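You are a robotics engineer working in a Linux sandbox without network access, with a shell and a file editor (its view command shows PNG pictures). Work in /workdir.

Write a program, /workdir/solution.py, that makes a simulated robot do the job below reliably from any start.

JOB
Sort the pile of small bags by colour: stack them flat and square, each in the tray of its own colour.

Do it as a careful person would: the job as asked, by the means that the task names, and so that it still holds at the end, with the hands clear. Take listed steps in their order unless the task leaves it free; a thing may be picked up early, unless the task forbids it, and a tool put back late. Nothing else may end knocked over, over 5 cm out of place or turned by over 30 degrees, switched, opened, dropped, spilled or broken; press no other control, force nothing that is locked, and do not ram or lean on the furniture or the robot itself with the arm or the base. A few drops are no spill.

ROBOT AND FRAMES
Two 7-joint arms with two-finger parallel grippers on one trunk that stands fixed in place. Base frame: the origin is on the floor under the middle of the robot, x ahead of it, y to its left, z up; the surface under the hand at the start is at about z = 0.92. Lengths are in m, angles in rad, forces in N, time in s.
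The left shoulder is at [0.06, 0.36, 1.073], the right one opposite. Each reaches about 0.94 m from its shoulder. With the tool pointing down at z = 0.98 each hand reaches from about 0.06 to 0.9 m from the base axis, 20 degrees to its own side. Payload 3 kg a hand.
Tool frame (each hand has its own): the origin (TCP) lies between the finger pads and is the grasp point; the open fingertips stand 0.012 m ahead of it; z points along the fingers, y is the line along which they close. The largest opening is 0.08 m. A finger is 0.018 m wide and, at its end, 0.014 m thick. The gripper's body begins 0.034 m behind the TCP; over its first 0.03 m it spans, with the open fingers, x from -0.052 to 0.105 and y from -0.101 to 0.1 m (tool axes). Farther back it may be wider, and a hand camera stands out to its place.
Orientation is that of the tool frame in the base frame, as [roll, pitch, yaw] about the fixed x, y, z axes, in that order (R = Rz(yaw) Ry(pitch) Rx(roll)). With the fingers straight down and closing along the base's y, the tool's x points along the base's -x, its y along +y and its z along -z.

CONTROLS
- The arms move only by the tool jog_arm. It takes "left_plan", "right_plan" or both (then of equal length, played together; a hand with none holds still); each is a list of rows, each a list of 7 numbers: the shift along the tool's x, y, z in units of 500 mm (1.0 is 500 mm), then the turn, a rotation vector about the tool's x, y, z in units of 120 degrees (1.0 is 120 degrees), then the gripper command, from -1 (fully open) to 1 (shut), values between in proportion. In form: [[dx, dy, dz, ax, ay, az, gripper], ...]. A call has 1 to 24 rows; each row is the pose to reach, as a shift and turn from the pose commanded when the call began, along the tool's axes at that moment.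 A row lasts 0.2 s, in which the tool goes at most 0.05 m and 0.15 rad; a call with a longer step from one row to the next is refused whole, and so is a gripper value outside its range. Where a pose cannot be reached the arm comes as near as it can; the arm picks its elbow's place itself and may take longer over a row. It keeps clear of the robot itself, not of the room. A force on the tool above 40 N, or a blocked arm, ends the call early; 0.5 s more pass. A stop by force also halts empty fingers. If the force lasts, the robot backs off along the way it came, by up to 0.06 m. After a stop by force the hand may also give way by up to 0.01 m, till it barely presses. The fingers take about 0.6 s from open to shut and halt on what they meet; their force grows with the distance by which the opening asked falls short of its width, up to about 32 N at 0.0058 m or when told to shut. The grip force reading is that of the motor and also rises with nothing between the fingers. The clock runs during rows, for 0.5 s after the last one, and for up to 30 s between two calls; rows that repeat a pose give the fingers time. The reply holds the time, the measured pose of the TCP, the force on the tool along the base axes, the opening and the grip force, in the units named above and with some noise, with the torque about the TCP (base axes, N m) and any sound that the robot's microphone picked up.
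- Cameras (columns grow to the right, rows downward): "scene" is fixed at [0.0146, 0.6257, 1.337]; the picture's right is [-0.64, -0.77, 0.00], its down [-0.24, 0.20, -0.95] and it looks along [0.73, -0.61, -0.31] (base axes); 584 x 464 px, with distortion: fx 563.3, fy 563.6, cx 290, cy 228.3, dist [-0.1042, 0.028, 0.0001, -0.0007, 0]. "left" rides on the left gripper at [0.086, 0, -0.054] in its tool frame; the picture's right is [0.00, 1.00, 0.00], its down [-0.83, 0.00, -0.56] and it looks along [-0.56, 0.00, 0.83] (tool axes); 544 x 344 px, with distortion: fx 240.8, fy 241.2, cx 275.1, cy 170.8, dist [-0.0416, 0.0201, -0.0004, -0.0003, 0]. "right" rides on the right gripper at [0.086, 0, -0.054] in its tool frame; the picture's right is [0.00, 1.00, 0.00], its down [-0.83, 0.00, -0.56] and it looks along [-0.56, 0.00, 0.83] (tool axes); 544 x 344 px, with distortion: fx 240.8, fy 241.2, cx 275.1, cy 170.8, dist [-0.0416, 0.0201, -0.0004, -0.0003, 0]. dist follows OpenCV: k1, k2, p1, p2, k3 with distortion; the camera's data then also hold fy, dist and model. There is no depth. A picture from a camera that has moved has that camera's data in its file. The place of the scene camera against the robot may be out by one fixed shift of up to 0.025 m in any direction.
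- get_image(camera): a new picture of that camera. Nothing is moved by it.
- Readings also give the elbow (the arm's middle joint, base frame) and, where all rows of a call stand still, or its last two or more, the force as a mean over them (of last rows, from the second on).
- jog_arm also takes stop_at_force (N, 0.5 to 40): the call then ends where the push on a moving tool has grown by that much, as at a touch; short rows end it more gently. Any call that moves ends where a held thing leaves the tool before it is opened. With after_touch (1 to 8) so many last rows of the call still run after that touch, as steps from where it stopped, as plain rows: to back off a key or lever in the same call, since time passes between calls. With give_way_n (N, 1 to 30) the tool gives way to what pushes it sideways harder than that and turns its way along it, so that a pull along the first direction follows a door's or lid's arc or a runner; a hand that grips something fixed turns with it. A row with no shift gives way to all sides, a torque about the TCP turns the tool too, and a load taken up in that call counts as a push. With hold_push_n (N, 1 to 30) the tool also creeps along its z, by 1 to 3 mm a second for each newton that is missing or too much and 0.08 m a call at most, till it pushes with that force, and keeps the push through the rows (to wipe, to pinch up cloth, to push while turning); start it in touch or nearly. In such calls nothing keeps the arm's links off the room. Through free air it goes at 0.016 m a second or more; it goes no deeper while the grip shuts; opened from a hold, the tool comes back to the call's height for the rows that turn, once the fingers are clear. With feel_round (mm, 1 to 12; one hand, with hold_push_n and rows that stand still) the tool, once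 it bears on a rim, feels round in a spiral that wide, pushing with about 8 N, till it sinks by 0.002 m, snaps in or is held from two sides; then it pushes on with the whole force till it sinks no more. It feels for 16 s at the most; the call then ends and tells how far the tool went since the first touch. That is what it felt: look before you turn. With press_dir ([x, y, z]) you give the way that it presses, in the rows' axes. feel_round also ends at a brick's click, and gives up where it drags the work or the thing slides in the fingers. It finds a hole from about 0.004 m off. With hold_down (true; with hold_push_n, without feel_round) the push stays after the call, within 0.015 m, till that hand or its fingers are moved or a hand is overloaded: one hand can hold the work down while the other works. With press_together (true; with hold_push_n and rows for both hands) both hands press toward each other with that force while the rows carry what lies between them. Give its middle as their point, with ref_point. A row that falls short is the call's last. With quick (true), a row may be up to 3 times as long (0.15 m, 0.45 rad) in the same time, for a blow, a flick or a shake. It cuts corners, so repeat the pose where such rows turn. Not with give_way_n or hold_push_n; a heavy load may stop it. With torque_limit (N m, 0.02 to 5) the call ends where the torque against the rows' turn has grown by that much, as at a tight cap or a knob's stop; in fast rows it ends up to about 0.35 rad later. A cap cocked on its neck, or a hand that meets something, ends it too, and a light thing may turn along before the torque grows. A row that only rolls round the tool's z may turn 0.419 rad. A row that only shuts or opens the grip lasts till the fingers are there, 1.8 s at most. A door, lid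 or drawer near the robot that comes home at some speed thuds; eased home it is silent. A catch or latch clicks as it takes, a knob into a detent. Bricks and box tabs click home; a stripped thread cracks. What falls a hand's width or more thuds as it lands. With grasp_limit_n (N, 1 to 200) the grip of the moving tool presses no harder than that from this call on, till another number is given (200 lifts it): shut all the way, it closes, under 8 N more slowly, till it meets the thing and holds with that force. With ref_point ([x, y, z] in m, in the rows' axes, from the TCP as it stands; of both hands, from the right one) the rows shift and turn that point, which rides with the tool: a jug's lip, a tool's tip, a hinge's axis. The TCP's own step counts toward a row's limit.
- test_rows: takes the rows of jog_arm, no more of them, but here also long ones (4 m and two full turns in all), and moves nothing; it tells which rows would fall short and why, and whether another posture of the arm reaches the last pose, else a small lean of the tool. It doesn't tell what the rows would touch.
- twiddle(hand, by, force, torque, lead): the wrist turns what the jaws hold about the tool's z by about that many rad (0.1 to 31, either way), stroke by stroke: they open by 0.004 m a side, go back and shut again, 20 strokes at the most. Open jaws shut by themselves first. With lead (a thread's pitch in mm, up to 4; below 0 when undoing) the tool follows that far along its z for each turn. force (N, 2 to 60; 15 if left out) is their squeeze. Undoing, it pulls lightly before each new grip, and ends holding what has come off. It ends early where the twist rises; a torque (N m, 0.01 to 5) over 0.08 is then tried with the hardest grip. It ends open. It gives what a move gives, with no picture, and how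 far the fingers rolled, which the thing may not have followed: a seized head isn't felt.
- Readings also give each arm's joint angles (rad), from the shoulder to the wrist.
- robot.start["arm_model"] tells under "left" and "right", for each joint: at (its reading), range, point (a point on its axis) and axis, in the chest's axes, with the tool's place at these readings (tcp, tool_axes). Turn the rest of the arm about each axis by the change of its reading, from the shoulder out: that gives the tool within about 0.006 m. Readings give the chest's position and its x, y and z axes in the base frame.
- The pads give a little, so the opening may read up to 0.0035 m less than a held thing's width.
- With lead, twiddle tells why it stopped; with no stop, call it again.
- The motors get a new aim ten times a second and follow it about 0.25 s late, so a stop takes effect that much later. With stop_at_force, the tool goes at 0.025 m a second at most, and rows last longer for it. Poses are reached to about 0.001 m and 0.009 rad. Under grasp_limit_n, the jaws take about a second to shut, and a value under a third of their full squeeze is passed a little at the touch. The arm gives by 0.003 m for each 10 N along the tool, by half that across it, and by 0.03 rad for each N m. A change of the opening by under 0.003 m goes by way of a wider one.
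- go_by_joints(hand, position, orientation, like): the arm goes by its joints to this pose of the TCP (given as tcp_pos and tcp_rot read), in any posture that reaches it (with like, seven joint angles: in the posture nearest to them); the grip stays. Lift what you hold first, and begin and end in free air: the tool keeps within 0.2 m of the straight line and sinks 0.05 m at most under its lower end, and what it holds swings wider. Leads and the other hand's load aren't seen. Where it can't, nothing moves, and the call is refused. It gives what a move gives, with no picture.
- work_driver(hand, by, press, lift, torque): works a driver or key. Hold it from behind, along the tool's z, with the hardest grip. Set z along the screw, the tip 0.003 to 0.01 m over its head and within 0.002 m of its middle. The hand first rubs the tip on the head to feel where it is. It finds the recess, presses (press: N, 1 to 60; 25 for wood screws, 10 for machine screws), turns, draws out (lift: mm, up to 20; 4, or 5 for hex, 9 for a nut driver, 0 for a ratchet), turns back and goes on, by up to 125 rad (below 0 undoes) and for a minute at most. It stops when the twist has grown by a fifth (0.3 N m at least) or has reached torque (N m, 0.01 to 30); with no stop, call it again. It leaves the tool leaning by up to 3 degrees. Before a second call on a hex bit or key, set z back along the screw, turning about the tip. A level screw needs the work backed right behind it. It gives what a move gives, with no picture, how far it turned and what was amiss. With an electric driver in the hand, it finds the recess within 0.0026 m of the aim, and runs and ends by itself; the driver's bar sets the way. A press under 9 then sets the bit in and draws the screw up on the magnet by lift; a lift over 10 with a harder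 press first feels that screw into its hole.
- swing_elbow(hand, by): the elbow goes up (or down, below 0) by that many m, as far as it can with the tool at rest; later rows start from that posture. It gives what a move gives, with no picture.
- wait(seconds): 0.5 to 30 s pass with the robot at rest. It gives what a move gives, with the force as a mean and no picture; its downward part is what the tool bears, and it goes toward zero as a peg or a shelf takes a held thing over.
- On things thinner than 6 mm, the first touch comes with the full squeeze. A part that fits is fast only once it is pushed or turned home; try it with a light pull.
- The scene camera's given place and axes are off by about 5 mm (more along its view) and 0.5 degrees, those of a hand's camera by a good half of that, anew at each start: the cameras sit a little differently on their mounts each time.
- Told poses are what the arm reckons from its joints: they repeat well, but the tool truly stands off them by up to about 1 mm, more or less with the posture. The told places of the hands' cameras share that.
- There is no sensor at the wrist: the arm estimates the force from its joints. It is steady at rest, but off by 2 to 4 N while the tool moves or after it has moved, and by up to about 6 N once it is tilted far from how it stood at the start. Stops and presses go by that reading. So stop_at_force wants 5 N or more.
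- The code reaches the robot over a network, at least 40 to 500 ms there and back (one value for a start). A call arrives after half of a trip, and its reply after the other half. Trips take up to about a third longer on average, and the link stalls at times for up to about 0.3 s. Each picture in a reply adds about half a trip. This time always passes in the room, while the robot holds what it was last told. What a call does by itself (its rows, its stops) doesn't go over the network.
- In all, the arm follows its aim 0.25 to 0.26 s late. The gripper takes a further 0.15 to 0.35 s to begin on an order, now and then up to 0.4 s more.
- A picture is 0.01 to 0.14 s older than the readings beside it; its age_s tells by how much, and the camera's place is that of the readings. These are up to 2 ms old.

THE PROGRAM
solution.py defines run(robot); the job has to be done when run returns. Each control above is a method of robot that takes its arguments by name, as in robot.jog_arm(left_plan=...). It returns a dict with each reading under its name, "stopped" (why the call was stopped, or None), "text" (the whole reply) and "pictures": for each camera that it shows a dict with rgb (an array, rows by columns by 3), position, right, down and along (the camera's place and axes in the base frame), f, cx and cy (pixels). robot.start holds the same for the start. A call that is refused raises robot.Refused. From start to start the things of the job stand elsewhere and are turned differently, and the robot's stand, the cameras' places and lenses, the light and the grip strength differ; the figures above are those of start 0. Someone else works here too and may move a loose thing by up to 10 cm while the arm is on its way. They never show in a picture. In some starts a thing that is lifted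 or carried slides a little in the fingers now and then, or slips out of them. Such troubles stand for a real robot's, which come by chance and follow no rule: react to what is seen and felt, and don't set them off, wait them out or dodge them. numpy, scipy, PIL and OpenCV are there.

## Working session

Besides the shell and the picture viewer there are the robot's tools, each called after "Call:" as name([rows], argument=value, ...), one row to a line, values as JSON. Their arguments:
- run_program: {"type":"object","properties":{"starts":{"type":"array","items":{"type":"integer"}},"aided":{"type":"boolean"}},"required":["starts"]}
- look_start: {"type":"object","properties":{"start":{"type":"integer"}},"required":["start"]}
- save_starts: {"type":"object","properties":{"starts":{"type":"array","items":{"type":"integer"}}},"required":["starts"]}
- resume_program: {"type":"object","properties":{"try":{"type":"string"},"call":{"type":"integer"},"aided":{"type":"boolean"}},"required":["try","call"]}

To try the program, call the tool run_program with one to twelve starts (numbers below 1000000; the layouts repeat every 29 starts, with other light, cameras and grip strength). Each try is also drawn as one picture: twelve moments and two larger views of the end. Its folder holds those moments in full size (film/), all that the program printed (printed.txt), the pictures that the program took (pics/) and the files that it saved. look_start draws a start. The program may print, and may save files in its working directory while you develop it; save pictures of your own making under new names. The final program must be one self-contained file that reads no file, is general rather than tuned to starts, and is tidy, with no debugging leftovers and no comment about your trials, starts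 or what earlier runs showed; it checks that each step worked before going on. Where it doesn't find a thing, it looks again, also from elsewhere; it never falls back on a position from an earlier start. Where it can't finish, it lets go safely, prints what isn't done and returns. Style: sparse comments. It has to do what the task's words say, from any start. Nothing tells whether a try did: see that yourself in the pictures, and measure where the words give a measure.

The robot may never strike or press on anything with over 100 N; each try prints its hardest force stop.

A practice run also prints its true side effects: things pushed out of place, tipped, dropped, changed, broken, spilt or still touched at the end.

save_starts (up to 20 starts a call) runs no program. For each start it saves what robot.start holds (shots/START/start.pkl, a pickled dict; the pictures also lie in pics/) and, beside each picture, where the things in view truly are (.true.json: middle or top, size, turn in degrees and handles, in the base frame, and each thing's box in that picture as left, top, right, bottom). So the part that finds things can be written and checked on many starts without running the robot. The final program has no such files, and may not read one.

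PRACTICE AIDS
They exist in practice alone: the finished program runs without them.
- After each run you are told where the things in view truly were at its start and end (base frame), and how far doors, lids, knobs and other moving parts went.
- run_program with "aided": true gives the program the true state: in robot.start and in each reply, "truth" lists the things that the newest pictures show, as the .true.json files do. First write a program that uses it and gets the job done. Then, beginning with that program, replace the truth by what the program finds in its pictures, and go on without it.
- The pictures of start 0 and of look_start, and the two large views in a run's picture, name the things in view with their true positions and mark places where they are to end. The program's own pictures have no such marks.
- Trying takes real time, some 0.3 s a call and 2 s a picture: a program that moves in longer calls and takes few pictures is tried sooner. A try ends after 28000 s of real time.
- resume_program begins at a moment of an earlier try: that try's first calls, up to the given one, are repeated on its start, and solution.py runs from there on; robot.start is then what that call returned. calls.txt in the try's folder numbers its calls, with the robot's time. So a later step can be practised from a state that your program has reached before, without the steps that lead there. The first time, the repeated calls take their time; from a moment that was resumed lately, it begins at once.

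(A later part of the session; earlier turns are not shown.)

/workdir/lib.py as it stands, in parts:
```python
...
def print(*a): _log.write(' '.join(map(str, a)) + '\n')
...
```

```bash
cd /workdir && ls && cat motion.py && cat e8.py && cat mont.py && ls runs
```

```text
e1.py
e2.py
e3.py
e4.py
e5.py
e6.py
e7.py
e8.py
kin.py
lib.py
mont.py
motion.py
pics
reach.py
reach2.py
rod.py
runs
shots
solution.py
start0
summ.py
v
import numpy as np
from scipy.spatial.transform import Rotation

UP = np.array([0.0, 0.0, 1.0])
OPEN, SHUT = 0.08, 0.0
TIP = 0.012


def heading(yaw):
    return np.array([np.cos(yaw), np.sin(yaw), 0.0])


def at(point, z):
    return np.array([point[0], point[1], z])


class Hand:
    """One arm. It works with the fingers closing along a bag's length and the camera on its outer side."""

    def __init__(self, side, start):
        self.side = side
        self.sign = 1 if side == 'left' else -1
        self.read(start)
        self.aim = (self.pos, self.rot, OPEN)
        joints = np.array(start['arm_model'][side]['point']) + start['chest position']
        self.shoulder = joints[0]

    def read(self, reply):
        self.pos = np.array(reply[self.side + '_tcp_pos'])
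        self.rot = Rotation.from_euler('xyz', reply[self.side + '_tcp_rot']).as_matrix()
        self.gap = reply[self.side + '_finger_gap']

    def outward(self, yaw):
        return self.sign * heading(yaw + np.pi / 2)

    def frame(self, yaw, tilt):
        z = heading(yaw) * np.sin(np.radians(tilt)) - UP * np.cos(np.radians(tilt))
        x = self.outward(yaw)
        return np.c_[x, np.cross(z, x), z]

    def slack(self, pos, rot):
        """How far the arm is from full stretch at this pose."""
        arm = pos - 0.207 * rot[:, 2] - self.shoulder
        along = arm @ rot[:, 2]
        return 0.719 - np.hypot(along, np.linalg.norm(arm - along * rot[:, 2]) - 0.088)

    def poses(self, way, step):
        out = []
        p0, r0, g0 = self.aim
        for p, r, g, least in way:
            p, r, g = (p0 if p is None else p), (r0 if r is None else r), (g0 if g is None else g)
            turn = Rotation.from_matrix(r0.T @ r).as_rotvec()
            n = int(np.ceil(max(np.linalg.norm(p - p0) / step, np.linalg.norm(turn) / 0.14, least)))
            for t in np.arange(1, n + 1) / n:
                out.append((p0 + t * (p - p0), r0 @ Rotation.from_rotvec(t * turn).as_matrix(), g))
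            p0, r0, g0 = p, r, g
        return out

    def row(self, pose):
        p0, r0, _ = self.aim
        shift = r0.T @ (pose[0] - p0) / 0.5
        turn = Rotation.from_matrix(r0.T @ pose[1]).as_rotvec() / np.radians(120)
        return [float(v) for v in (*shift, *turn, 1 - 2 * pose[2] / OPEN)]


def to(pos=None, rot=None, gap=None, rows=1):
    return pos, rot, gap, rows
import time, pickle
_log = open('log.txt', 'w', buffering=1)
def log(*a): _log.write(' '.join(map(str, a)) + '\n')
def bags(rep): return sorted([t for t in rep['truth'] if 'bag' in t['name']], key=lambda t: t['centre'][2])
def bagpose(b):
    o = np.array(b['own_corners']); v = o[2] - o[1] + o[3] - o[0]
    return o.mean(0), np.arctan2(v[1], v[0])
def rel(b, p, yaw):
    c, y = bagpose(b)
    d = Rotation.from_euler('z', -yaw).apply(c - np.array(p))
    return 'dx %.1f dy %.1f yaw %.1f top %.3f' % (d[0]*1e3, d[1]*1e3, (np.degrees(y - yaw) + 90) % 180 - 90, b['top_z'])

class Job:
    def __init__(self, robot):
        self.robot = robot
        self.left, self.right = Hand('left', robot.start), Hand('right', robot.start)
        self.shots = []
        self.trays = {}
        self.note(robot.start)
    def note(self, rep):
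        for t in rep['truth']:
            if 'tray' in t['name']:
                new = np.array(t['centre']), np.radians((t['yaw'] + 180) % 180 - 90)
                col = t['name'].split()[0]
                if col in self.trays and np.linalg.norm(new[0] - self.trays[col][0]) > 0.002: log('TRAY MOVED', col, self.trays[col], new, rep['time'])
                self.trays[col] = new
    def move(self, ways, step=0.048, **kw):
        plans = {h: h.poses(w, step) for h, w in ways.items()}
        n = max(map(len, plans.values()))
        plans = {h: p + p[-1:] * (n - len(p)) for h, p in plans.items()}
        for i in range(0, n, 24):
            rep = self.robot.jog_arm(**{h.side + '_plan': [h.row(q) for q in p[i:i + 24]] for h, p in plans.items()}, **kw)
            self.time = rep['time']
            for h in (self.left, self.right): h.read(rep)
            first = rep['text'].split('time:')[0].strip()
            extra = [l for l in rep['text'].splitlines() if 'sound' in l or 'heard' in l or 'short' in l]
            if first or extra: log('   TEXT', first[:300], extra)
            for h, p in plans.items():
                h.aim = p[i:i + 24][-1]
                off = np.linalg.norm(h.pos - h.aim[0])
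                if off > 0.003: log('   OFF', h.side, np.round(h.pos - h.aim[0], 3), rep[h.side + '_joint angles'])
                if rep['stopped']: h.aim = (h.pos, h.rot, h.aim[2])
            if rep['stopped']:
                log('   STOP', rep['stopped']); return False
        return True
    def look(self, hand, tag):
        rep = self.robot.get_image(camera=hand.side)
        self.note(rep)
        pickle.dump(dict(tag=tag, side=hand.side, pic=rep['pictures'][hand.side], truth=rep['truth'], pos=hand.pos, rot=hand.rot, gap=hand.gap), open('shot%03d.pkl' % len(self.shots), 'wb'))
        self.shots.append(tag)
        return rep
    def park(self, h): return [to(np.array([0.40, h.sign * 0.46, 1.2]), h.frame(0, 0), OPEN)]
    def lip(self, h, E, yaw, tilt, gap, depth=0.015):
        R = h.frame(yaw, tilt)
        return E + (depth - TIP) * R[:, 2] + gap / 2 * h.sign * R[:, 1], R, gap

def run(robot):
    t0 = time.time()
    J = Job(robot); L, Rr = J.left, J.right
    rng = np.random.default_rng(int(robot.start['left_tcp_pos'][0] * 1e4))
    J.move({h: [to(np.array([0.40, h.pos[1], 1.26])), to(np.array([0.40, h.sign * 0.46, 1.2]), h.frame(0, 0))] for h in (L, Rr)})
    known = bags(robot.start)
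    c, yaw = bagpose(known[-1]); col = known[-1]['name'].split()[1]
    count = dict(red=0, green=0, blue=0)
    prev = None
    for k in range(13):
        tc, ty = J.trays[col]
        def slack(h): return min(h.slack(at(tc + 0.05 * heading(ty), 1.13), h.frame(ty, 52)), h.slack(at(c - 0.12 * heading(yaw), 0.97), h.frame(yaw, 30)), h.slack(at(c, 0.97), h.frame(yaw, 0)) + 0.02)
        A = prev if prev is not None and slack(prev) > 0.025 else max((L, Rr), key=slack)
        Dg = A if A.slack(at(c + 0.012 * heading(yaw), 0.98), A.frame(yaw, 0)) > 0.012 else (L if A is Rr else Rr)
        log('==', col, A.side, Dg.side, 'slack %.3f' % slack(A), 't', J.time, 'real', round(time.time() - t0))
        def come(h, pos, rot, gap=OPEN):
            ways = {h: [to(pos, rot, gap)]}
            if prev is not None and prev is not h:
                ways[prev] = J.park(prev); ways[h] = [to(rows=4)] + ways[h]
            J.move(ways)
        come(Dg, at(c + 0.025 * Dg.outward(yaw), c[2] + 0.14), Dg.frame(yaw, 0)); prev = Dg
        r = J.look(Dg, 'pile')
        pile = [b for b in bags(r) if np.hypot(*(bagpose(b)[0] - c)[:2]) < 0.12]
        if not pile: log('no pile'); break
        c1, yaw = bagpose(pile[-1]); col = pile[-1]['name'].split()[1]
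        if np.linalg.norm(c1 - c) > 0.004: log('PILE MOVED', c1 - c)
        c = c1; u = heading(yaw); zb = c[2] + 0.0008
        depth = float(rng.choice([-0.001, 0, 0.001, 0.002, 0.003]))
        g = 0.05
        for attempt in range(3):
            p = c + 0.012 * u; z = zb + TIP - depth
            E = at(c - 0.128 * u, zb - 0.003)
            way = [to(at(p, z + 0.02), Dg.frame(yaw, 0), OPEN), to(at(p, z + 0.003)), to(at(p, z), rows=2), to(at(p - 0.028 * u, z), rows=4), to(at(p - 0.028 * u, z + 0.015))]
            if Dg is A: J.move({A: way + [to(*J.lip(A, E - 0.02 * u + 0.02 * UP, yaw, 30, g))]})
            else:
                J.move({Dg: way + [to(at(p, z + 0.12))]}); prev = Dg
                come(A, *J.lip(A, E - 0.02 * u + 0.08 * UP, yaw, 30, g)); prev = A
                J.move({A: [to(*J.lip(A, E - 0.02 * u + 0.02 * UP, yaw, 30, g))]})
            r = J.look(A, 'edge')
            now = [b for b in bags(r) if np.hypot(*(bagpose(b)[0] - c)[:2]) < 0.12]
            sh = []
            for b in now[::-1]:
                o = min(pile, key=lambda q: abs(q['centre'][2] - b['centre'][2]) + (q['name'] != b['name']))
                sh.append(round((bagpose(b)[0] - bagpose(o)[0]) @ u * 1e3))
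            log('   depth', depth, 'shifts', sh, 'droop', [round(q[2] - zb, 4) for q in now[-1]['own_corners'][:2]])
            if sh[0] < -15 or Dg is not A: break
            depth += 0.001
        b = now[-1]; c, yaw = bagpose(b); u = heading(yaw); E = np.mean(b['own_corners'][:2], 0)
        dp = 0.015 if E[2] > 0.952 else 0.013
        J.move({A: [to(*J.lip(A, E - 0.012 * u, yaw, 30, g, dp), rows=2), to(*J.lip(A, E + 0.003 * u, yaw, 30, g, dp), rows=2), to(*J.lip(A, E + 0.008 * u + 0.022 * UP, yaw, 45, g, dp), rows=3), to(), to(gap=SHUT), to()]})
        log('   gap', A.gap)
        ok = J.move({A: [to(at(c - 0.04 * u, zb + 0.12), A.frame(yaw, 48)), to(at(c, zb + 0.2), A.frame(yaw, 50))]})
        r = J.look(A, 'lifted'); log('   gap', A.gap)
        if A.gap < 0.001: log('LOST'); break
        tc, ty = J.trays[col]; v = heading(ty)
        floor = 0.924 + 0.002 * count[col]
        far = at(tc + 0.1 * v, floor)
        way = [to(far - 0.052 * v + 0.215 * UP, A.frame(ty, 52)), to(rows=2), to(far - 0.05 * v + 0.184 * UP, A.frame(ty, 52), rows=2)]
        way += [to(far - d * v + h * UP, A.frame(ty, t)) for h, t, d in [(0.178, 50, 0.066), (0.17, 48, 0.086), (0.155, 45, 0.11), (0.13, 42, 0.134), (0.10, 36, 0.153), (0.072, 30, 0.167)]]
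        if not J.move({A: way}, step=0.04) or A.gap < 0.001: log('LOST on the way', A.gap); J.look(A, 'lost'); robot.get_image(camera='scene'); break
        r = J.look(A, 'laid')
        mine = max(bags(r), key=lambda b: b['top_z'] * (b['centre'][0] > tc[0] - 0.1))
        log('   far corners', [np.round((np.array(q) - far) * 1e3).tolist() for q in mine['own_corners'][2:]])
        J.move({A: [to(gap=OPEN), to(A.aim[0] - 0.03 * v + 0.01 * UP, rows=2), to(at(tc - 0.08 * v + 0.025 * A.outward(ty), 1.09), A.frame(ty, 20))]})
        r = J.look(A, 'tray'); count[col] += 1
        there = [b for b in bags(r) if np.hypot(*(bagpose(b)[0] - tc)[:2]) < 0.1]
        for b in there[::-1][:2]: log('   ', b['name'], rel(b, tc, ty))
        prev = A
        if len(now) == 1: break
        c, yaw = bagpose(now[-2]); col = now[-2]['name'].split()[1]
    J.move({prev: J.park(prev)})
    log('end t', J.time, 'real', time.time() - t0)
import sys,glob,os
from PIL import Image, ImageDraw
# usage: mont.py run cols scale pattern...
run=sys.argv[1]; cols=int(sys.argv[2]); sc=float(sys.argv[3])
if run=='last': run=sorted(glob.glob('runs/*'))[-1]
else: run=sorted(glob.glob(f'runs/{run}*'))[-1]
fs=[]
for p in sys.argv[4:]: fs+=sorted(glob.glob(f'{run}/{p}'))
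ims=[Image.open(f).convert('RGB') for f in fs]
crop=os.environ.get('CROP')
if crop:
    c=tuple(map(int,crop.split(','))); ims=[i.crop(c) if 'scene' in f or 'film' in f else i for i,f in zip(ims,fs)]
w=int(max(i.width for i in ims)*sc);h=int(max(i.height for i in ims)*sc)
W=Image.new('RGB',(w*cols,h*((len(ims)+cols-1)//cols)))
for k,(i,f) in enumerate(zip(ims,fs)):
    s=min(w/i.width,h/i.height)
    i=i.resize((int(i.width*s),int(i.height*s)),Image.BICUBIC); ImageDraw.Draw(i).text((4,4),os.path.basename(f),fill='yellow'); W.paste(i,(w*(k%cols),h*(k//cols)))
W.save('v/m.png'); print(len(fs),W.size)
002_start1
004_start9
005_start9
006_start9
007_start9
008_start3
009_start13
010_start13
010_start14
011_start13
012_start1
012_start14
012_start25
012_start27
```

```bash
cd /workdir && ls runs/012_start1 runs/012_start1/pics runs/012_start1/film && cat runs/012_start1/log.txt && cat runs/012_start1/calls.txt | head -60 && cat runs/012_start1/printed.txt | head
```

```text
runs/012_start1:
calls.txt
film
film.png
log.txt
pics
printed.txt
shot000.pkl
shot001.pkl
shot002.pkl
shot003.pkl
shot004.pkl
shot005.pkl
shot006.pkl
shot007.pkl
shot008.pkl
shot009.pkl
shot010.pkl
shot011.pkl
shot012.pkl
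shot013.pkl
shot014.pkl
shot015.pkl
shot016.pkl
shot017.pkl
shot018.pkl
shot019.pkl
shot020.pkl
shot021.pkl
shot022.pkl
shot023.pkl
shot024.pkl
shot025.pkl
solution.py

runs/012_start1/film:
00_0s.png
01_7s.png
02_21s.png
03_27s.png
04_35s.png
05_47s.png
06_55s.png
07_72s.png
08_80s.png
09_90s.png
10_105s.png
11_105s.png

runs/012_start1/pics:
000_left.json
000_left.png
000_right.json
000_right.png
000_scene.json
000_scene.png
004_right.json
004_right.png
006_right.json
006_right.png
010_right.json
010_right.png
013_right.json
013_right.png
015_right.json
015_right.png
018_left.json
018_left.png
020_left.json
020_left.png
023_left.json
023_left.png
027_left.json
027_left.png
029_left.json
029_left.png
032_left.json
032_left.png
034_right.json
034_right.png
037_right.json
037_right.png
040_right.json
040_right.png
043_right.json
043_right.png
045_right.json
045_right.png
047_right.json
047_right.png
050_right.json
050_right.png
053_right.json
053_right.png
056_right.json
056_right.png
058_right.json
058_right.png
060_right.json
060_right.png
063_right.json
063_right.png
065_right.json
065_right.png
068_right.json
068_right.png
071_right.json
071_right.png
== red right right slack 0.108 t 3.5 real 10
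   depth 0.002 shifts [-27, -2, -1, 0, 0, 0, 0, 0, 0, 0, 2] droop [np.float64(-0.0013), np.float64(-0.0023)]
   gap 0.002
   gap 0.002
   far corners [[6.0, -74.0, 1.0], [3.0, 76.0, 1.0]]
    small red bag dx 4.5 dy 0.9 yaw 0.1 top 0.925
== green left left slack 0.068 t 23.4 real 96
   TEXT  ['heard: thud']
   depth -0.001 shifts [-15, 0, 0, 0, 0, 0, 0, 0, 0, 0] droop [np.float64(-0.0013), np.float64(-0.0013)]
   depth 0.0 shifts [-41, 0, 0, 0, 0, 0, 0, 0, 0, 0] droop [np.float64(-0.0043), np.float64(-0.0033)]
   gap 0.002
   gap 0.002
   far corners [[4.0, -77.0, 1.0], [3.0, 73.0, 1.0]]
    small green bag dx 3.5 dy -2.5 yaw 0.3 top 0.925
== blue right right slack 0.054 t 47.5 real 195
   depth 0.002 shifts [-28, -24, -6, -3, -2, -1, -1, -1, 0] droop [np.float64(-0.0016), np.float64(-0.0026)]
   gap 0.0027
   gap 0.0027
   far corners [[3.0, -78.0, 3.0], [7.0, 72.0, 3.0]]
    small blue bag dx 5.5 dy -0.5 yaw -1.4 top 0.927
    small red bag dx 5.5 dy 9.7 yaw -0.1 top 0.925
== red right right slack 0.108 t 66.4 real 278
PILE MOVED [ 0.013  -0.02   -0.0015]
   depth 0.0 shifts [-26, -5, 0, 0, 0, 0] droop [np.float64(-0.0023), np.float64(-0.0023)]
   gap 0.002
   gap 0.002
   TEXT  ['right hand out of reach, approached as far as the arm can: row 10 (row 10: the arm is stretched; short by 0.037 m and 0.017 rad)']
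   OFF right [ 0.083 -0.019  0.145] [0.41, 1.216, 0.909, 0.4, -1.506, 1.023, -0.668]
   far corners [[-28.0, -94.0, 32.0], [-30.0, 56.0, 31.0]]
   OFF right [ 0.049 -0.018  0.133] [0.258, 0.965, 0.993, 0.661, -1.314, 1.25, -0.709]
    small green bag dx -10.0 dy -25.0 yaw 1.4 top 0.940
    small green bag dx 3.5 dy -2.5 yaw 0.3 top 0.925
== red right right slack 0.108 t 83.2 real 343
   OFF right [ 0.055 -0.015  0.066] [-1.023, 0.497, 1.705, 1.904, -0.826, 1.098, -0.37]
   OFF right [ 0.106 -0.015  0.031] [-0.616, 0.157, 1.285, 2.29, -1.538, 0.733, 0.552]
   depth -0.001 shifts [0, 0, 0, 0, 0] droop [np.float64(-0.0008), np.float64(-0.0008)]
   OFF right [ 0.106 -0.015  0.031] [-0.609, 0.148, 1.274, 2.292, -1.546, 0.721, 0.562]
   depth 0.0 shifts [0, 0, 0, 0, 0] droop [np.float64(-0.0008), np.float64(-0.0008)]
   OFF right [ 0.106 -0.015  0.031] [-0.586, 0.138, 1.248, 2.293, -1.541, 0.716, 0.564]
   depth 0.001 shifts [0, 0, 0, 0, 0] droop [np.float64(-0.0008), np.float64(-0.0008)]
   OFF right [ 0.098 -0.015  0.049] [-0.463, 0.192, 1.133, 2.239, -1.836, 0.902, 0.731]
   gap 0.0
   OFF right [ 0.033 -0.015  0.064] [-0.496, -0.302, 0.967, 2.159, -1.328, 0.518, 0.326]
   gap 0.0
LOST
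   OFF right [ 0.024 -0.011 -0.004] [0.29, -0.915, -0.48, 2.552, -0.393, 1.072, -1.525]
end t 105.0 real 399.6503019332886
1 3.5 s jog_arm
2 6.7 s jog_arm
3 6.7 s get_image
4 10.3 s jog_arm
5 10.4 s get_image
6 14.7 s jog_arm
7 16.1 s jog_arm
8 16.1 s get_image
9 20.8 s jog_arm
10 20.8 s get_image
11 23.4 s jog_arm
12 23.5 s get_image
13 27.4 s jog_arm
14 27.4 s get_image
15 31.2 s jog_arm
16 31.3 s get_image
17 35.1 s jog_arm
18 35.2 s get_image
19 38.8 s jog_arm
20 40.1 s jog_arm
21 40.2 s get_image
22 44.8 s jog_arm
23 44.9 s get_image
24 47.5 s jog_arm
25 47.5 s get_image
26 50.9 s jog_arm
27 50.9 s get_image
28 54.5 s jog_arm
29 54.6 s get_image
30 57.8 s jog_arm
31 59.1 s jog_arm
32 59.2 s get_image
33 63.7 s jog_arm
34 63.8 s get_image
35 66.4 s jog_arm
36 66.4 s get_image
37 68.0 s jog_arm
38 68.1 s get_image
39 71.9 s jog_arm
40 72.0 s get_image
41 75.2 s jog_arm
42 76.5 s jog_arm
43 76.6 s get_image
44 80.5 s jog_arm
45 80.5 s get_image
46 83.2 s jog_arm
47 83.3 s get_image
48 85.2 s jog_arm
49 85.2 s get_image
50 89.6 s jog_arm
51 89.7 s get_image
52 93.6 s jog_arm
53 93.7 s get_image
54 97.5 s jog_arm
55 97.5 s get_image
56 101.2 s jog_arm
57 102.5 s jog_arm
58 102.6 s get_image
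59 105.0 s jog_arm
```

View /workdir/start0/pics/000_scene.png

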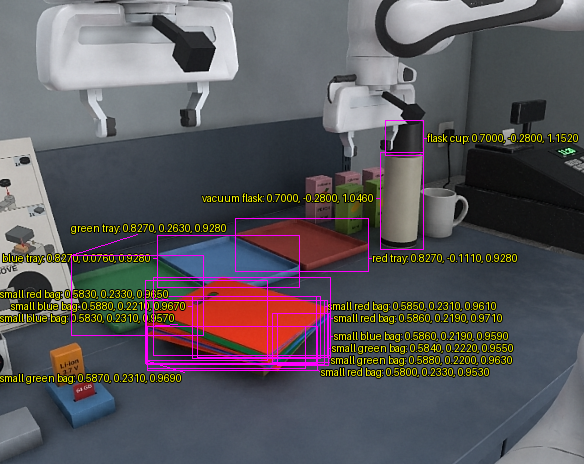

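View /workdir/runs/012_start1/film.png

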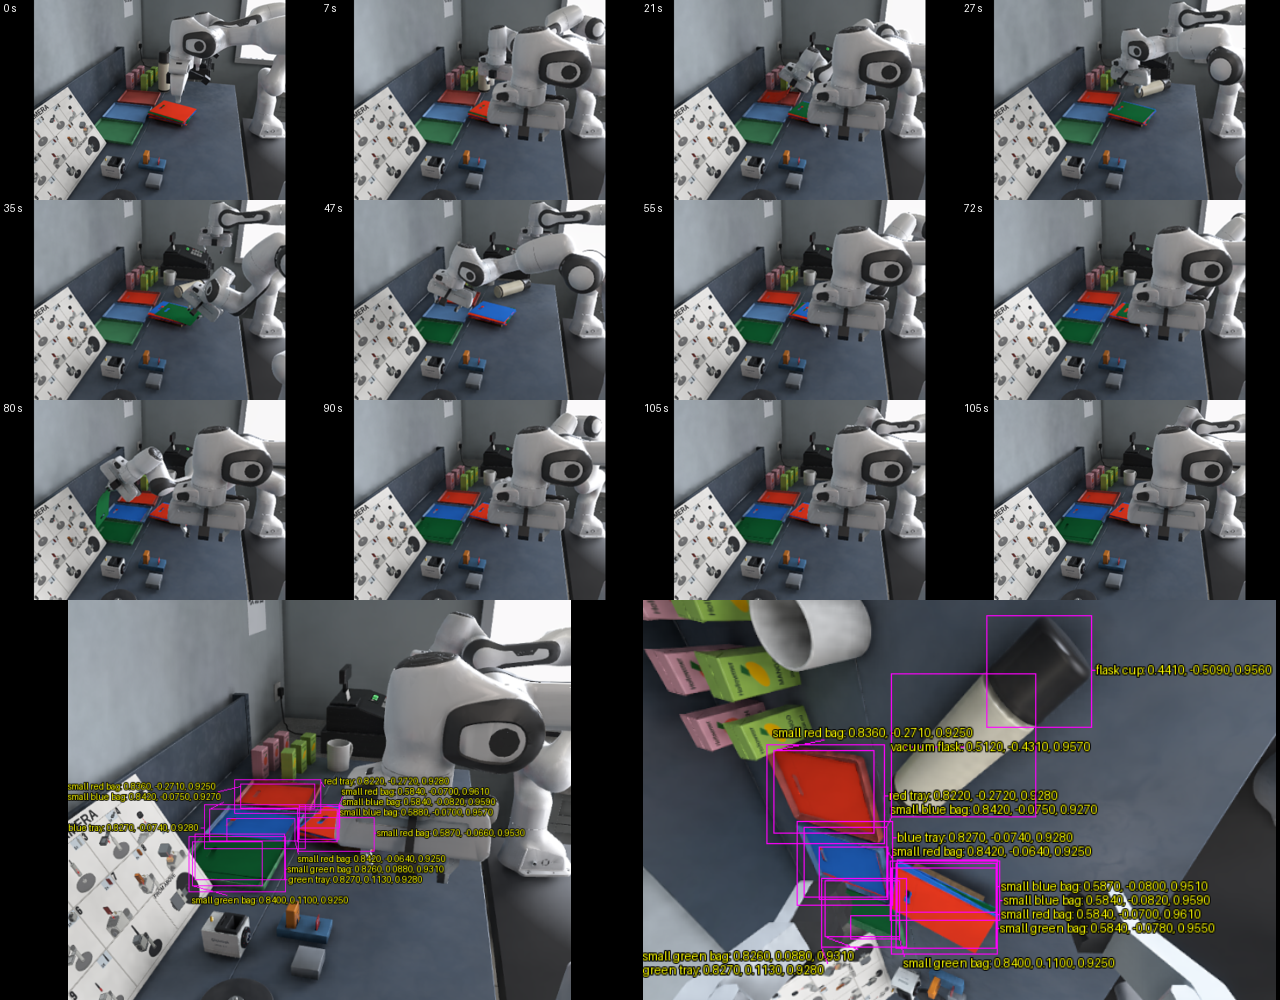

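```bash
cd /workdir && cat kin.py && cat summ.py && python3 - <<'E'
import json
t=json.load(open('shots/0/pics/000_scene.true.json'))
print(type(t))
L=t if isinstance(t,list) else t.get('things',t)
for x in L:
    if 'bag' not in x['name']: print({k:v for k,v in x.items()})
print([x for x in L if 'bag' in x['name']][0])
E
```

```text
import numpy as np, pickle, json
from scipy.spatial.transform import Rotation as Rot
from scipy.optimize import least_squares
class Kin:
    def __init__(s, start, side):
        m = start['arm_model'][side]
        s.q0 = np.array(m['at']); s.rng = np.array(m['range'])
        c = np.array(start['chest position'])
        s.pt = np.array(m['point']) + c; s.ax = np.array(m['axis']); s.ax /= np.linalg.norm(s.ax, axis=1)[:, None]
        s.p0 = np.array(m['tcp']) + c; s.R0 = np.array(m['tool_axes']).T
    def fk(s, q):
        R = np.eye(3); t = np.zeros(3); P = []; A = []
        for i in range(7):
            P.append(R @ s.pt[i] + t); A.append(R @ s.ax[i])
            a = s.ax[i]; d = q[i] - s.q0[i]
            K = np.array([[0, -a[2], a[1]], [a[2], 0, -a[0]], [-a[1], a[0], 0]])
            Q = np.eye(3) + np.sin(d) * K + (1 - np.cos(d)) * K @ K
            t = t + R @ (s.pt[i] - Q @ s.pt[i]); R = R @ Q
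        return R @ s.p0 + t, R @ s.R0, np.array(P), np.array(A)
    def ik(s, p, R, q, it=60, margin=0.03):
        q = np.array(q, float); lo, hi = s.rng[:, 0] + margin, s.rng[:, 1] - margin
        lo[3] = 0.55
        for _ in range(it):
            pp, RR, P, A = s.fk(q)
            e = np.r_[p - pp, 0.3 * Rot.from_matrix(R @ RR.T).as_rotvec()]
            if np.abs(e).max() < 2e-4: break
            J = np.r_[np.cross(A, pp - P).T, 0.3 * A.T]
            free = np.ones(7)
            for _ in range(2):
                Jf = J * free
                dq = Jf.T @ np.linalg.solve(Jf @ Jf.T + 1e-4 * np.eye(6), e)
                free = free * ~(((q <= lo) & (dq < 0)) | ((q >= hi) & (dq > 0)))
            q = np.clip(q + dq * min(1, 0.3 / np.abs(dq).max()), lo, hi)
        return q, np.linalg.norm(e)
def truth(s):
    T = {}
    for c in ['scene', 'left', 'right']:
        for t in json.load(open(f'/workdir/shots/{s}/pics/000_{c}.true.json'))['things']:
            T[(t['name'], tuple(t['centre']))] = t
    return list(T.values())
import json,pickle,numpy as np
for s in range(29):
    T={}
    for c in ['scene','left','right']:
        for t in json.load(open(f'shots/{s}/pics/000_{c}.true.json'))['things']:
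            T[(t['name'],tuple(t.get('centre',t.get('top',[]))))]=t
    T=list(T.values())
    bags=sorted([t for t in T if 'bag' in t['name']],key=lambda t:t['centre'][2])
    d=pickle.load(open(f'shots/{s}/start.pkl','rb'))
    def yaw(b):
        o=np.array(b['own_corners']); v=o[2]-o[1]; return np.degrees(np.arctan2(v[1],v[0]))
    def sz(b):
        o=np.array(b['own_corners']); return np.round([np.linalg.norm(o[2]-o[1]),np.linalg.norm(o[0]-o[1])],3)
    print(s,len(bags),''.join(b['name'].split()[1][0] for b in bags),np.mean([b['centre'] for b in bags],0).round(3),bags[0]['centre'][2],'yaw %.0f..%.0f'%(min(map(yaw,bags)),max(map(yaw,bags))),sz(bags[-1]),[(t['name'][0],t['centre'][:2],t['yaw']) for t in T if 'tray' in t['name']], set(t['name'] for t in T if 'tray' not in t['name'] and 'bag' not in t['name']))
    print('      L',d['left_tcp_pos'],'R',d['right_tcp_pos'],'cam',d['pictures']['scene']['position'])
<class 'dict'>
{'name': 'blue tray', 'centre': [0.827, 0.076, 0.928], 'size': [0.178, 0.232, 0.016], 'yaw': -90.0, 'tilt': 0, 'foot_top_z': [0.92, 0.936], 'box': [157, 235, 299, 287]}
{'name': 'red tray', 'centre': [0.827, -0.111, 0.928], 'size': [0.178, 0.232, 0.016], 'yaw': -90.0, 'tilt': 0, 'foot_top_z': [0.92, 0.936], 'box': [235, 218, 368, 271]}
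{'name': 'green tray', 'centre': [0.827, 0.263, 0.928], 'size': [0.178, 0.232, 0.016], 'yaw': -90.0, 'tilt': 0, 'foot_top_z': [0.92, 0.936], 'box': [71, 255, 203, 335]}
{'name': 'flask cup', 'centre': [0.7, -0.28, 1.152], 'size': [0.074, 0.072, 0.066], 'yaw': -70.0, 'tilt': 0, 'foot_top_z': [1.119, 1.185], 'box': [385, 120, 423, 155]}
{'name': 'vacuum flask', 'centre': [0.7, -0.28, 1.046], 'size': [0.076, 0.076, 0.253], 'yaw': -70.0, 'tilt': 0, 'foot_top_z': [0.92, 1.173], 'box': [380, 152, 423, 249]}
{'name': 'small blue bag', 'centre': [0.587, 0.222, 0.951], 'corners': [[0.698, 0.184, 0.95], [0.645, 0.325, 0.95], [0.458, 0.253, 0.95], [0.512, 0.113, 0.95]], 'top_z': 0.951, 'own_corners': [[0.458, 0.253, 0.95], [0.512, 0.113, 0.95], [0.698, 0.184, 0.95], [0.645, 0.325, 0.95]], 'lies_open': 1.0}
```

```bash
cd /workdir && cat reach.py; cat reach2.py; python3 - <<'E'
import pickle,numpy as np
d=pickle.load(open('shots/0/start.pkl','rb'))
for s in ('left','right'):
    m=d['arm_model'][s]; print(s,m['range'],m['at'])
print(d.keys())
E
grep -h "joint angles\|OFF" runs/012_start*/log.txt | head -20
```

```text
from kin import *
exec(open('lib.py').read().replace("def print(*a)","def _p(*a)").replace("'log.txt'","'/dev/null'"))
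def follow(K, q, poses):
    worst = 0; qs = []
    for p, R in poses:
        p0, R0 = K.fk(q)[:2]; rv = Rot.from_matrix(R0.T @ R).as_rotvec()
        for t in np.linspace(0.15, 1, 7):
            q, e = K.ik(p0 + t * (p - p0), R0 @ Rot.from_rotvec(t * rv).as_matrix(), q)
        worst = max(worst, e); qs.append(q)
    return worst, qs
for s in range(29):
    st = pickle.load(open(f'shots/{s}/start.pkl', 'rb')); rep = {'truth': truth(s)}
    c, yaw = bagpose(bags(rep)[-1]); u = fwd(yaw); e = c - 0.12 * u
    out = f'{s:2d} ({c[0]:.2f},{c[1]:5.2f}) {np.degrees(yaw):4.0f}'
    for side in ('left', 'right'):
        K = Kin(st, side)
        w, qs = follow(K, K.q0, [(at(c, 0.98), edgeR(side, yaw, 0)), (at(e, 0.96), edgeR(side, yaw, D(30))), (at(e + 0.03 * u, 1.0), edgeR(side, yaw, D(45)))])
        out += f' | {side[0]} pile {w*1e3:3.0f} q4 {qs[1][3]:.2f} q6 {qs[1][5]:5.2f} {qs[2][5]:5.2f} '
        for col in ('red', 'blue', 'green'):
            tc, ty = tray(rep, col)
            w, q2 = follow(K, qs[-1], [(at(tc, 1.09), edgeR(side, ty, D(50))), (at(tc - 0.055 * fwd(ty), 0.995), edgeR(side, ty, D(30)))])
            out += f' {col[0]}{w*1e3:3.0f}'
    print(out)
exec(open('reach.py').read().split('for s in range')[0])
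st = pickle.load(open('shots/0/start.pkl', 'rb'))
for side,ys in (('left',(0.313,0.213,0.126,0.076,0.026,-0.024,-0.074)),('right',(-0.272,-0.17,-0.07,-0.024,0.026))):
    K=Kin(st,side)
    for y in ys:
        out=f'{side} {y:6.3f}'
        for dx,z,t in [(0.045,1.135,45),(0.045,1.135,55),(0.035,1.135,65),(0.0,1.135,55),(-0.07,0.995,30)]:
            w,qs=follow(K,K.q0,[([0.55,0.1,1.1],edgeR(side,0,0)),([0.55,0.1,1.17],edgeR(side,0,D(45))),(np.array([0.827+dx+(0.012 if y==-0.07 else 0),y,z]),edgeR(side,0,D(t)))])
            out+=f' | e{w*1e3:3.0f} q4 {qs[-1][3]:.2f} q6 {qs[-1][5]:5.2f}'
        print(out)
left [[-2.86234, 2.86234], [-1.72788, 1.72788], [-2.86234, 2.86234], [0.10472, 3.03687], [-2.86234, 2.86234], [-0.57596, 3.12414], [-3.64774, 2.07694]] [-0.00367, -0.3276, -0.01309, 1.93662, -0.00384, 1.5317, -0.01588]
right [[-2.86234, 2.86234], [-1.72788, 1.72788], [-2.86234, 2.86234], [0.10472, 3.03687], [-2.86234, 2.86234], [-0.57596, 3.12414], [-3.64774, 2.07694]] [0.31154, 0.25342, 0.08255, 1.5221, -0.02112, 1.36712, 0.39602]
dict_keys(['stopped', 'text', 'time', 'left_tcp_pos', 'left_tcp_rot', 'left_contact_force', 'left_torque', 'left_finger_gap', 'left_finger_force', 'left_joint angles', 'left_elbow', 'right_tcp_pos', 'right_tcp_rot', 'right_contact_force', 'right_torque', 'right_finger_gap', 'right_finger_force', 'right_joint angles', 'right_elbow', 'chest position', 'chest axes', 'pictures', 'arm_model'])
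   OFF right [ 0.083 -0.019  0.145] [0.41, 1.216, 0.909, 0.4, -1.506, 1.023, -0.668]
   OFF right [ 0.049 -0.018  0.133] [0.258, 0.965, 0.993, 0.661, -1.314, 1.25, -0.709]
   OFF right [ 0.055 -0.015  0.066] [-1.023, 0.497, 1.705, 1.904, -0.826, 1.098, -0.37]
   OFF right [ 0.106 -0.015  0.031] [-0.616, 0.157, 1.285, 2.29, -1.538, 0.733, 0.552]
   OFF right [ 0.106 -0.015  0.031] [-0.609, 0.148, 1.274, 2.292, -1.546, 0.721, 0.562]
   OFF right [ 0.106 -0.015  0.031] [-0.586, 0.138, 1.248, 2.293, -1.541, 0.716, 0.564]
   OFF right [ 0.098 -0.015  0.049] [-0.463, 0.192, 1.133, 2.239, -1.836, 0.902, 0.731]
   OFF right [ 0.033 -0.015  0.064] [-0.496, -0.302, 0.967, 2.159, -1.328, 0.518, 0.326]
   OFF right [ 0.024 -0.011 -0.004] [0.29, -0.915, -0.48, 2.552, -0.393, 1.072, -1.525]
   OFF left [0.101 0.014 0.143] [0.613, 1.086, -0.284, 0.541, -0.281, 0.754, -0.867]
   OFF left [0.067 0.014 0.132] [0.522, 0.81, 0.014, 0.719, -0.417, 0.995, -0.935]
   OFF left [0.079 0.015 0.061] [0.126, -0.115, -0.044, 2.084, -0.044, 0.791, -1.588]
   OFF left [0.13  0.016 0.022] [-1.761, 0.557, 1.745, 2.512, -2.217, 0.354, 0.141]
   OFF left [0.131 0.016 0.021] [-1.803, 0.401, 1.784, 2.471, -2.3, 0.239, 0.333]
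   OFF left [0.131 0.015 0.022] [-1.74, 0.621, 1.73, 2.522, -2.196, 0.405, 0.082]
   OFF left [0.125 0.015 0.039] [-1.604, 0.798, 1.662, 2.463, -2.597, 0.578, 0.305]
   OFF left [0.057 0.016 0.054] [-1.888, 0.705, 2.072, 2.337, -2.103, 0.412, -0.014]
   OFF left [ 0.058  0.017 -0.009] [-2.316, 1.108, 2.344, 2.443, -0.826, 1.267, -1.215]
```

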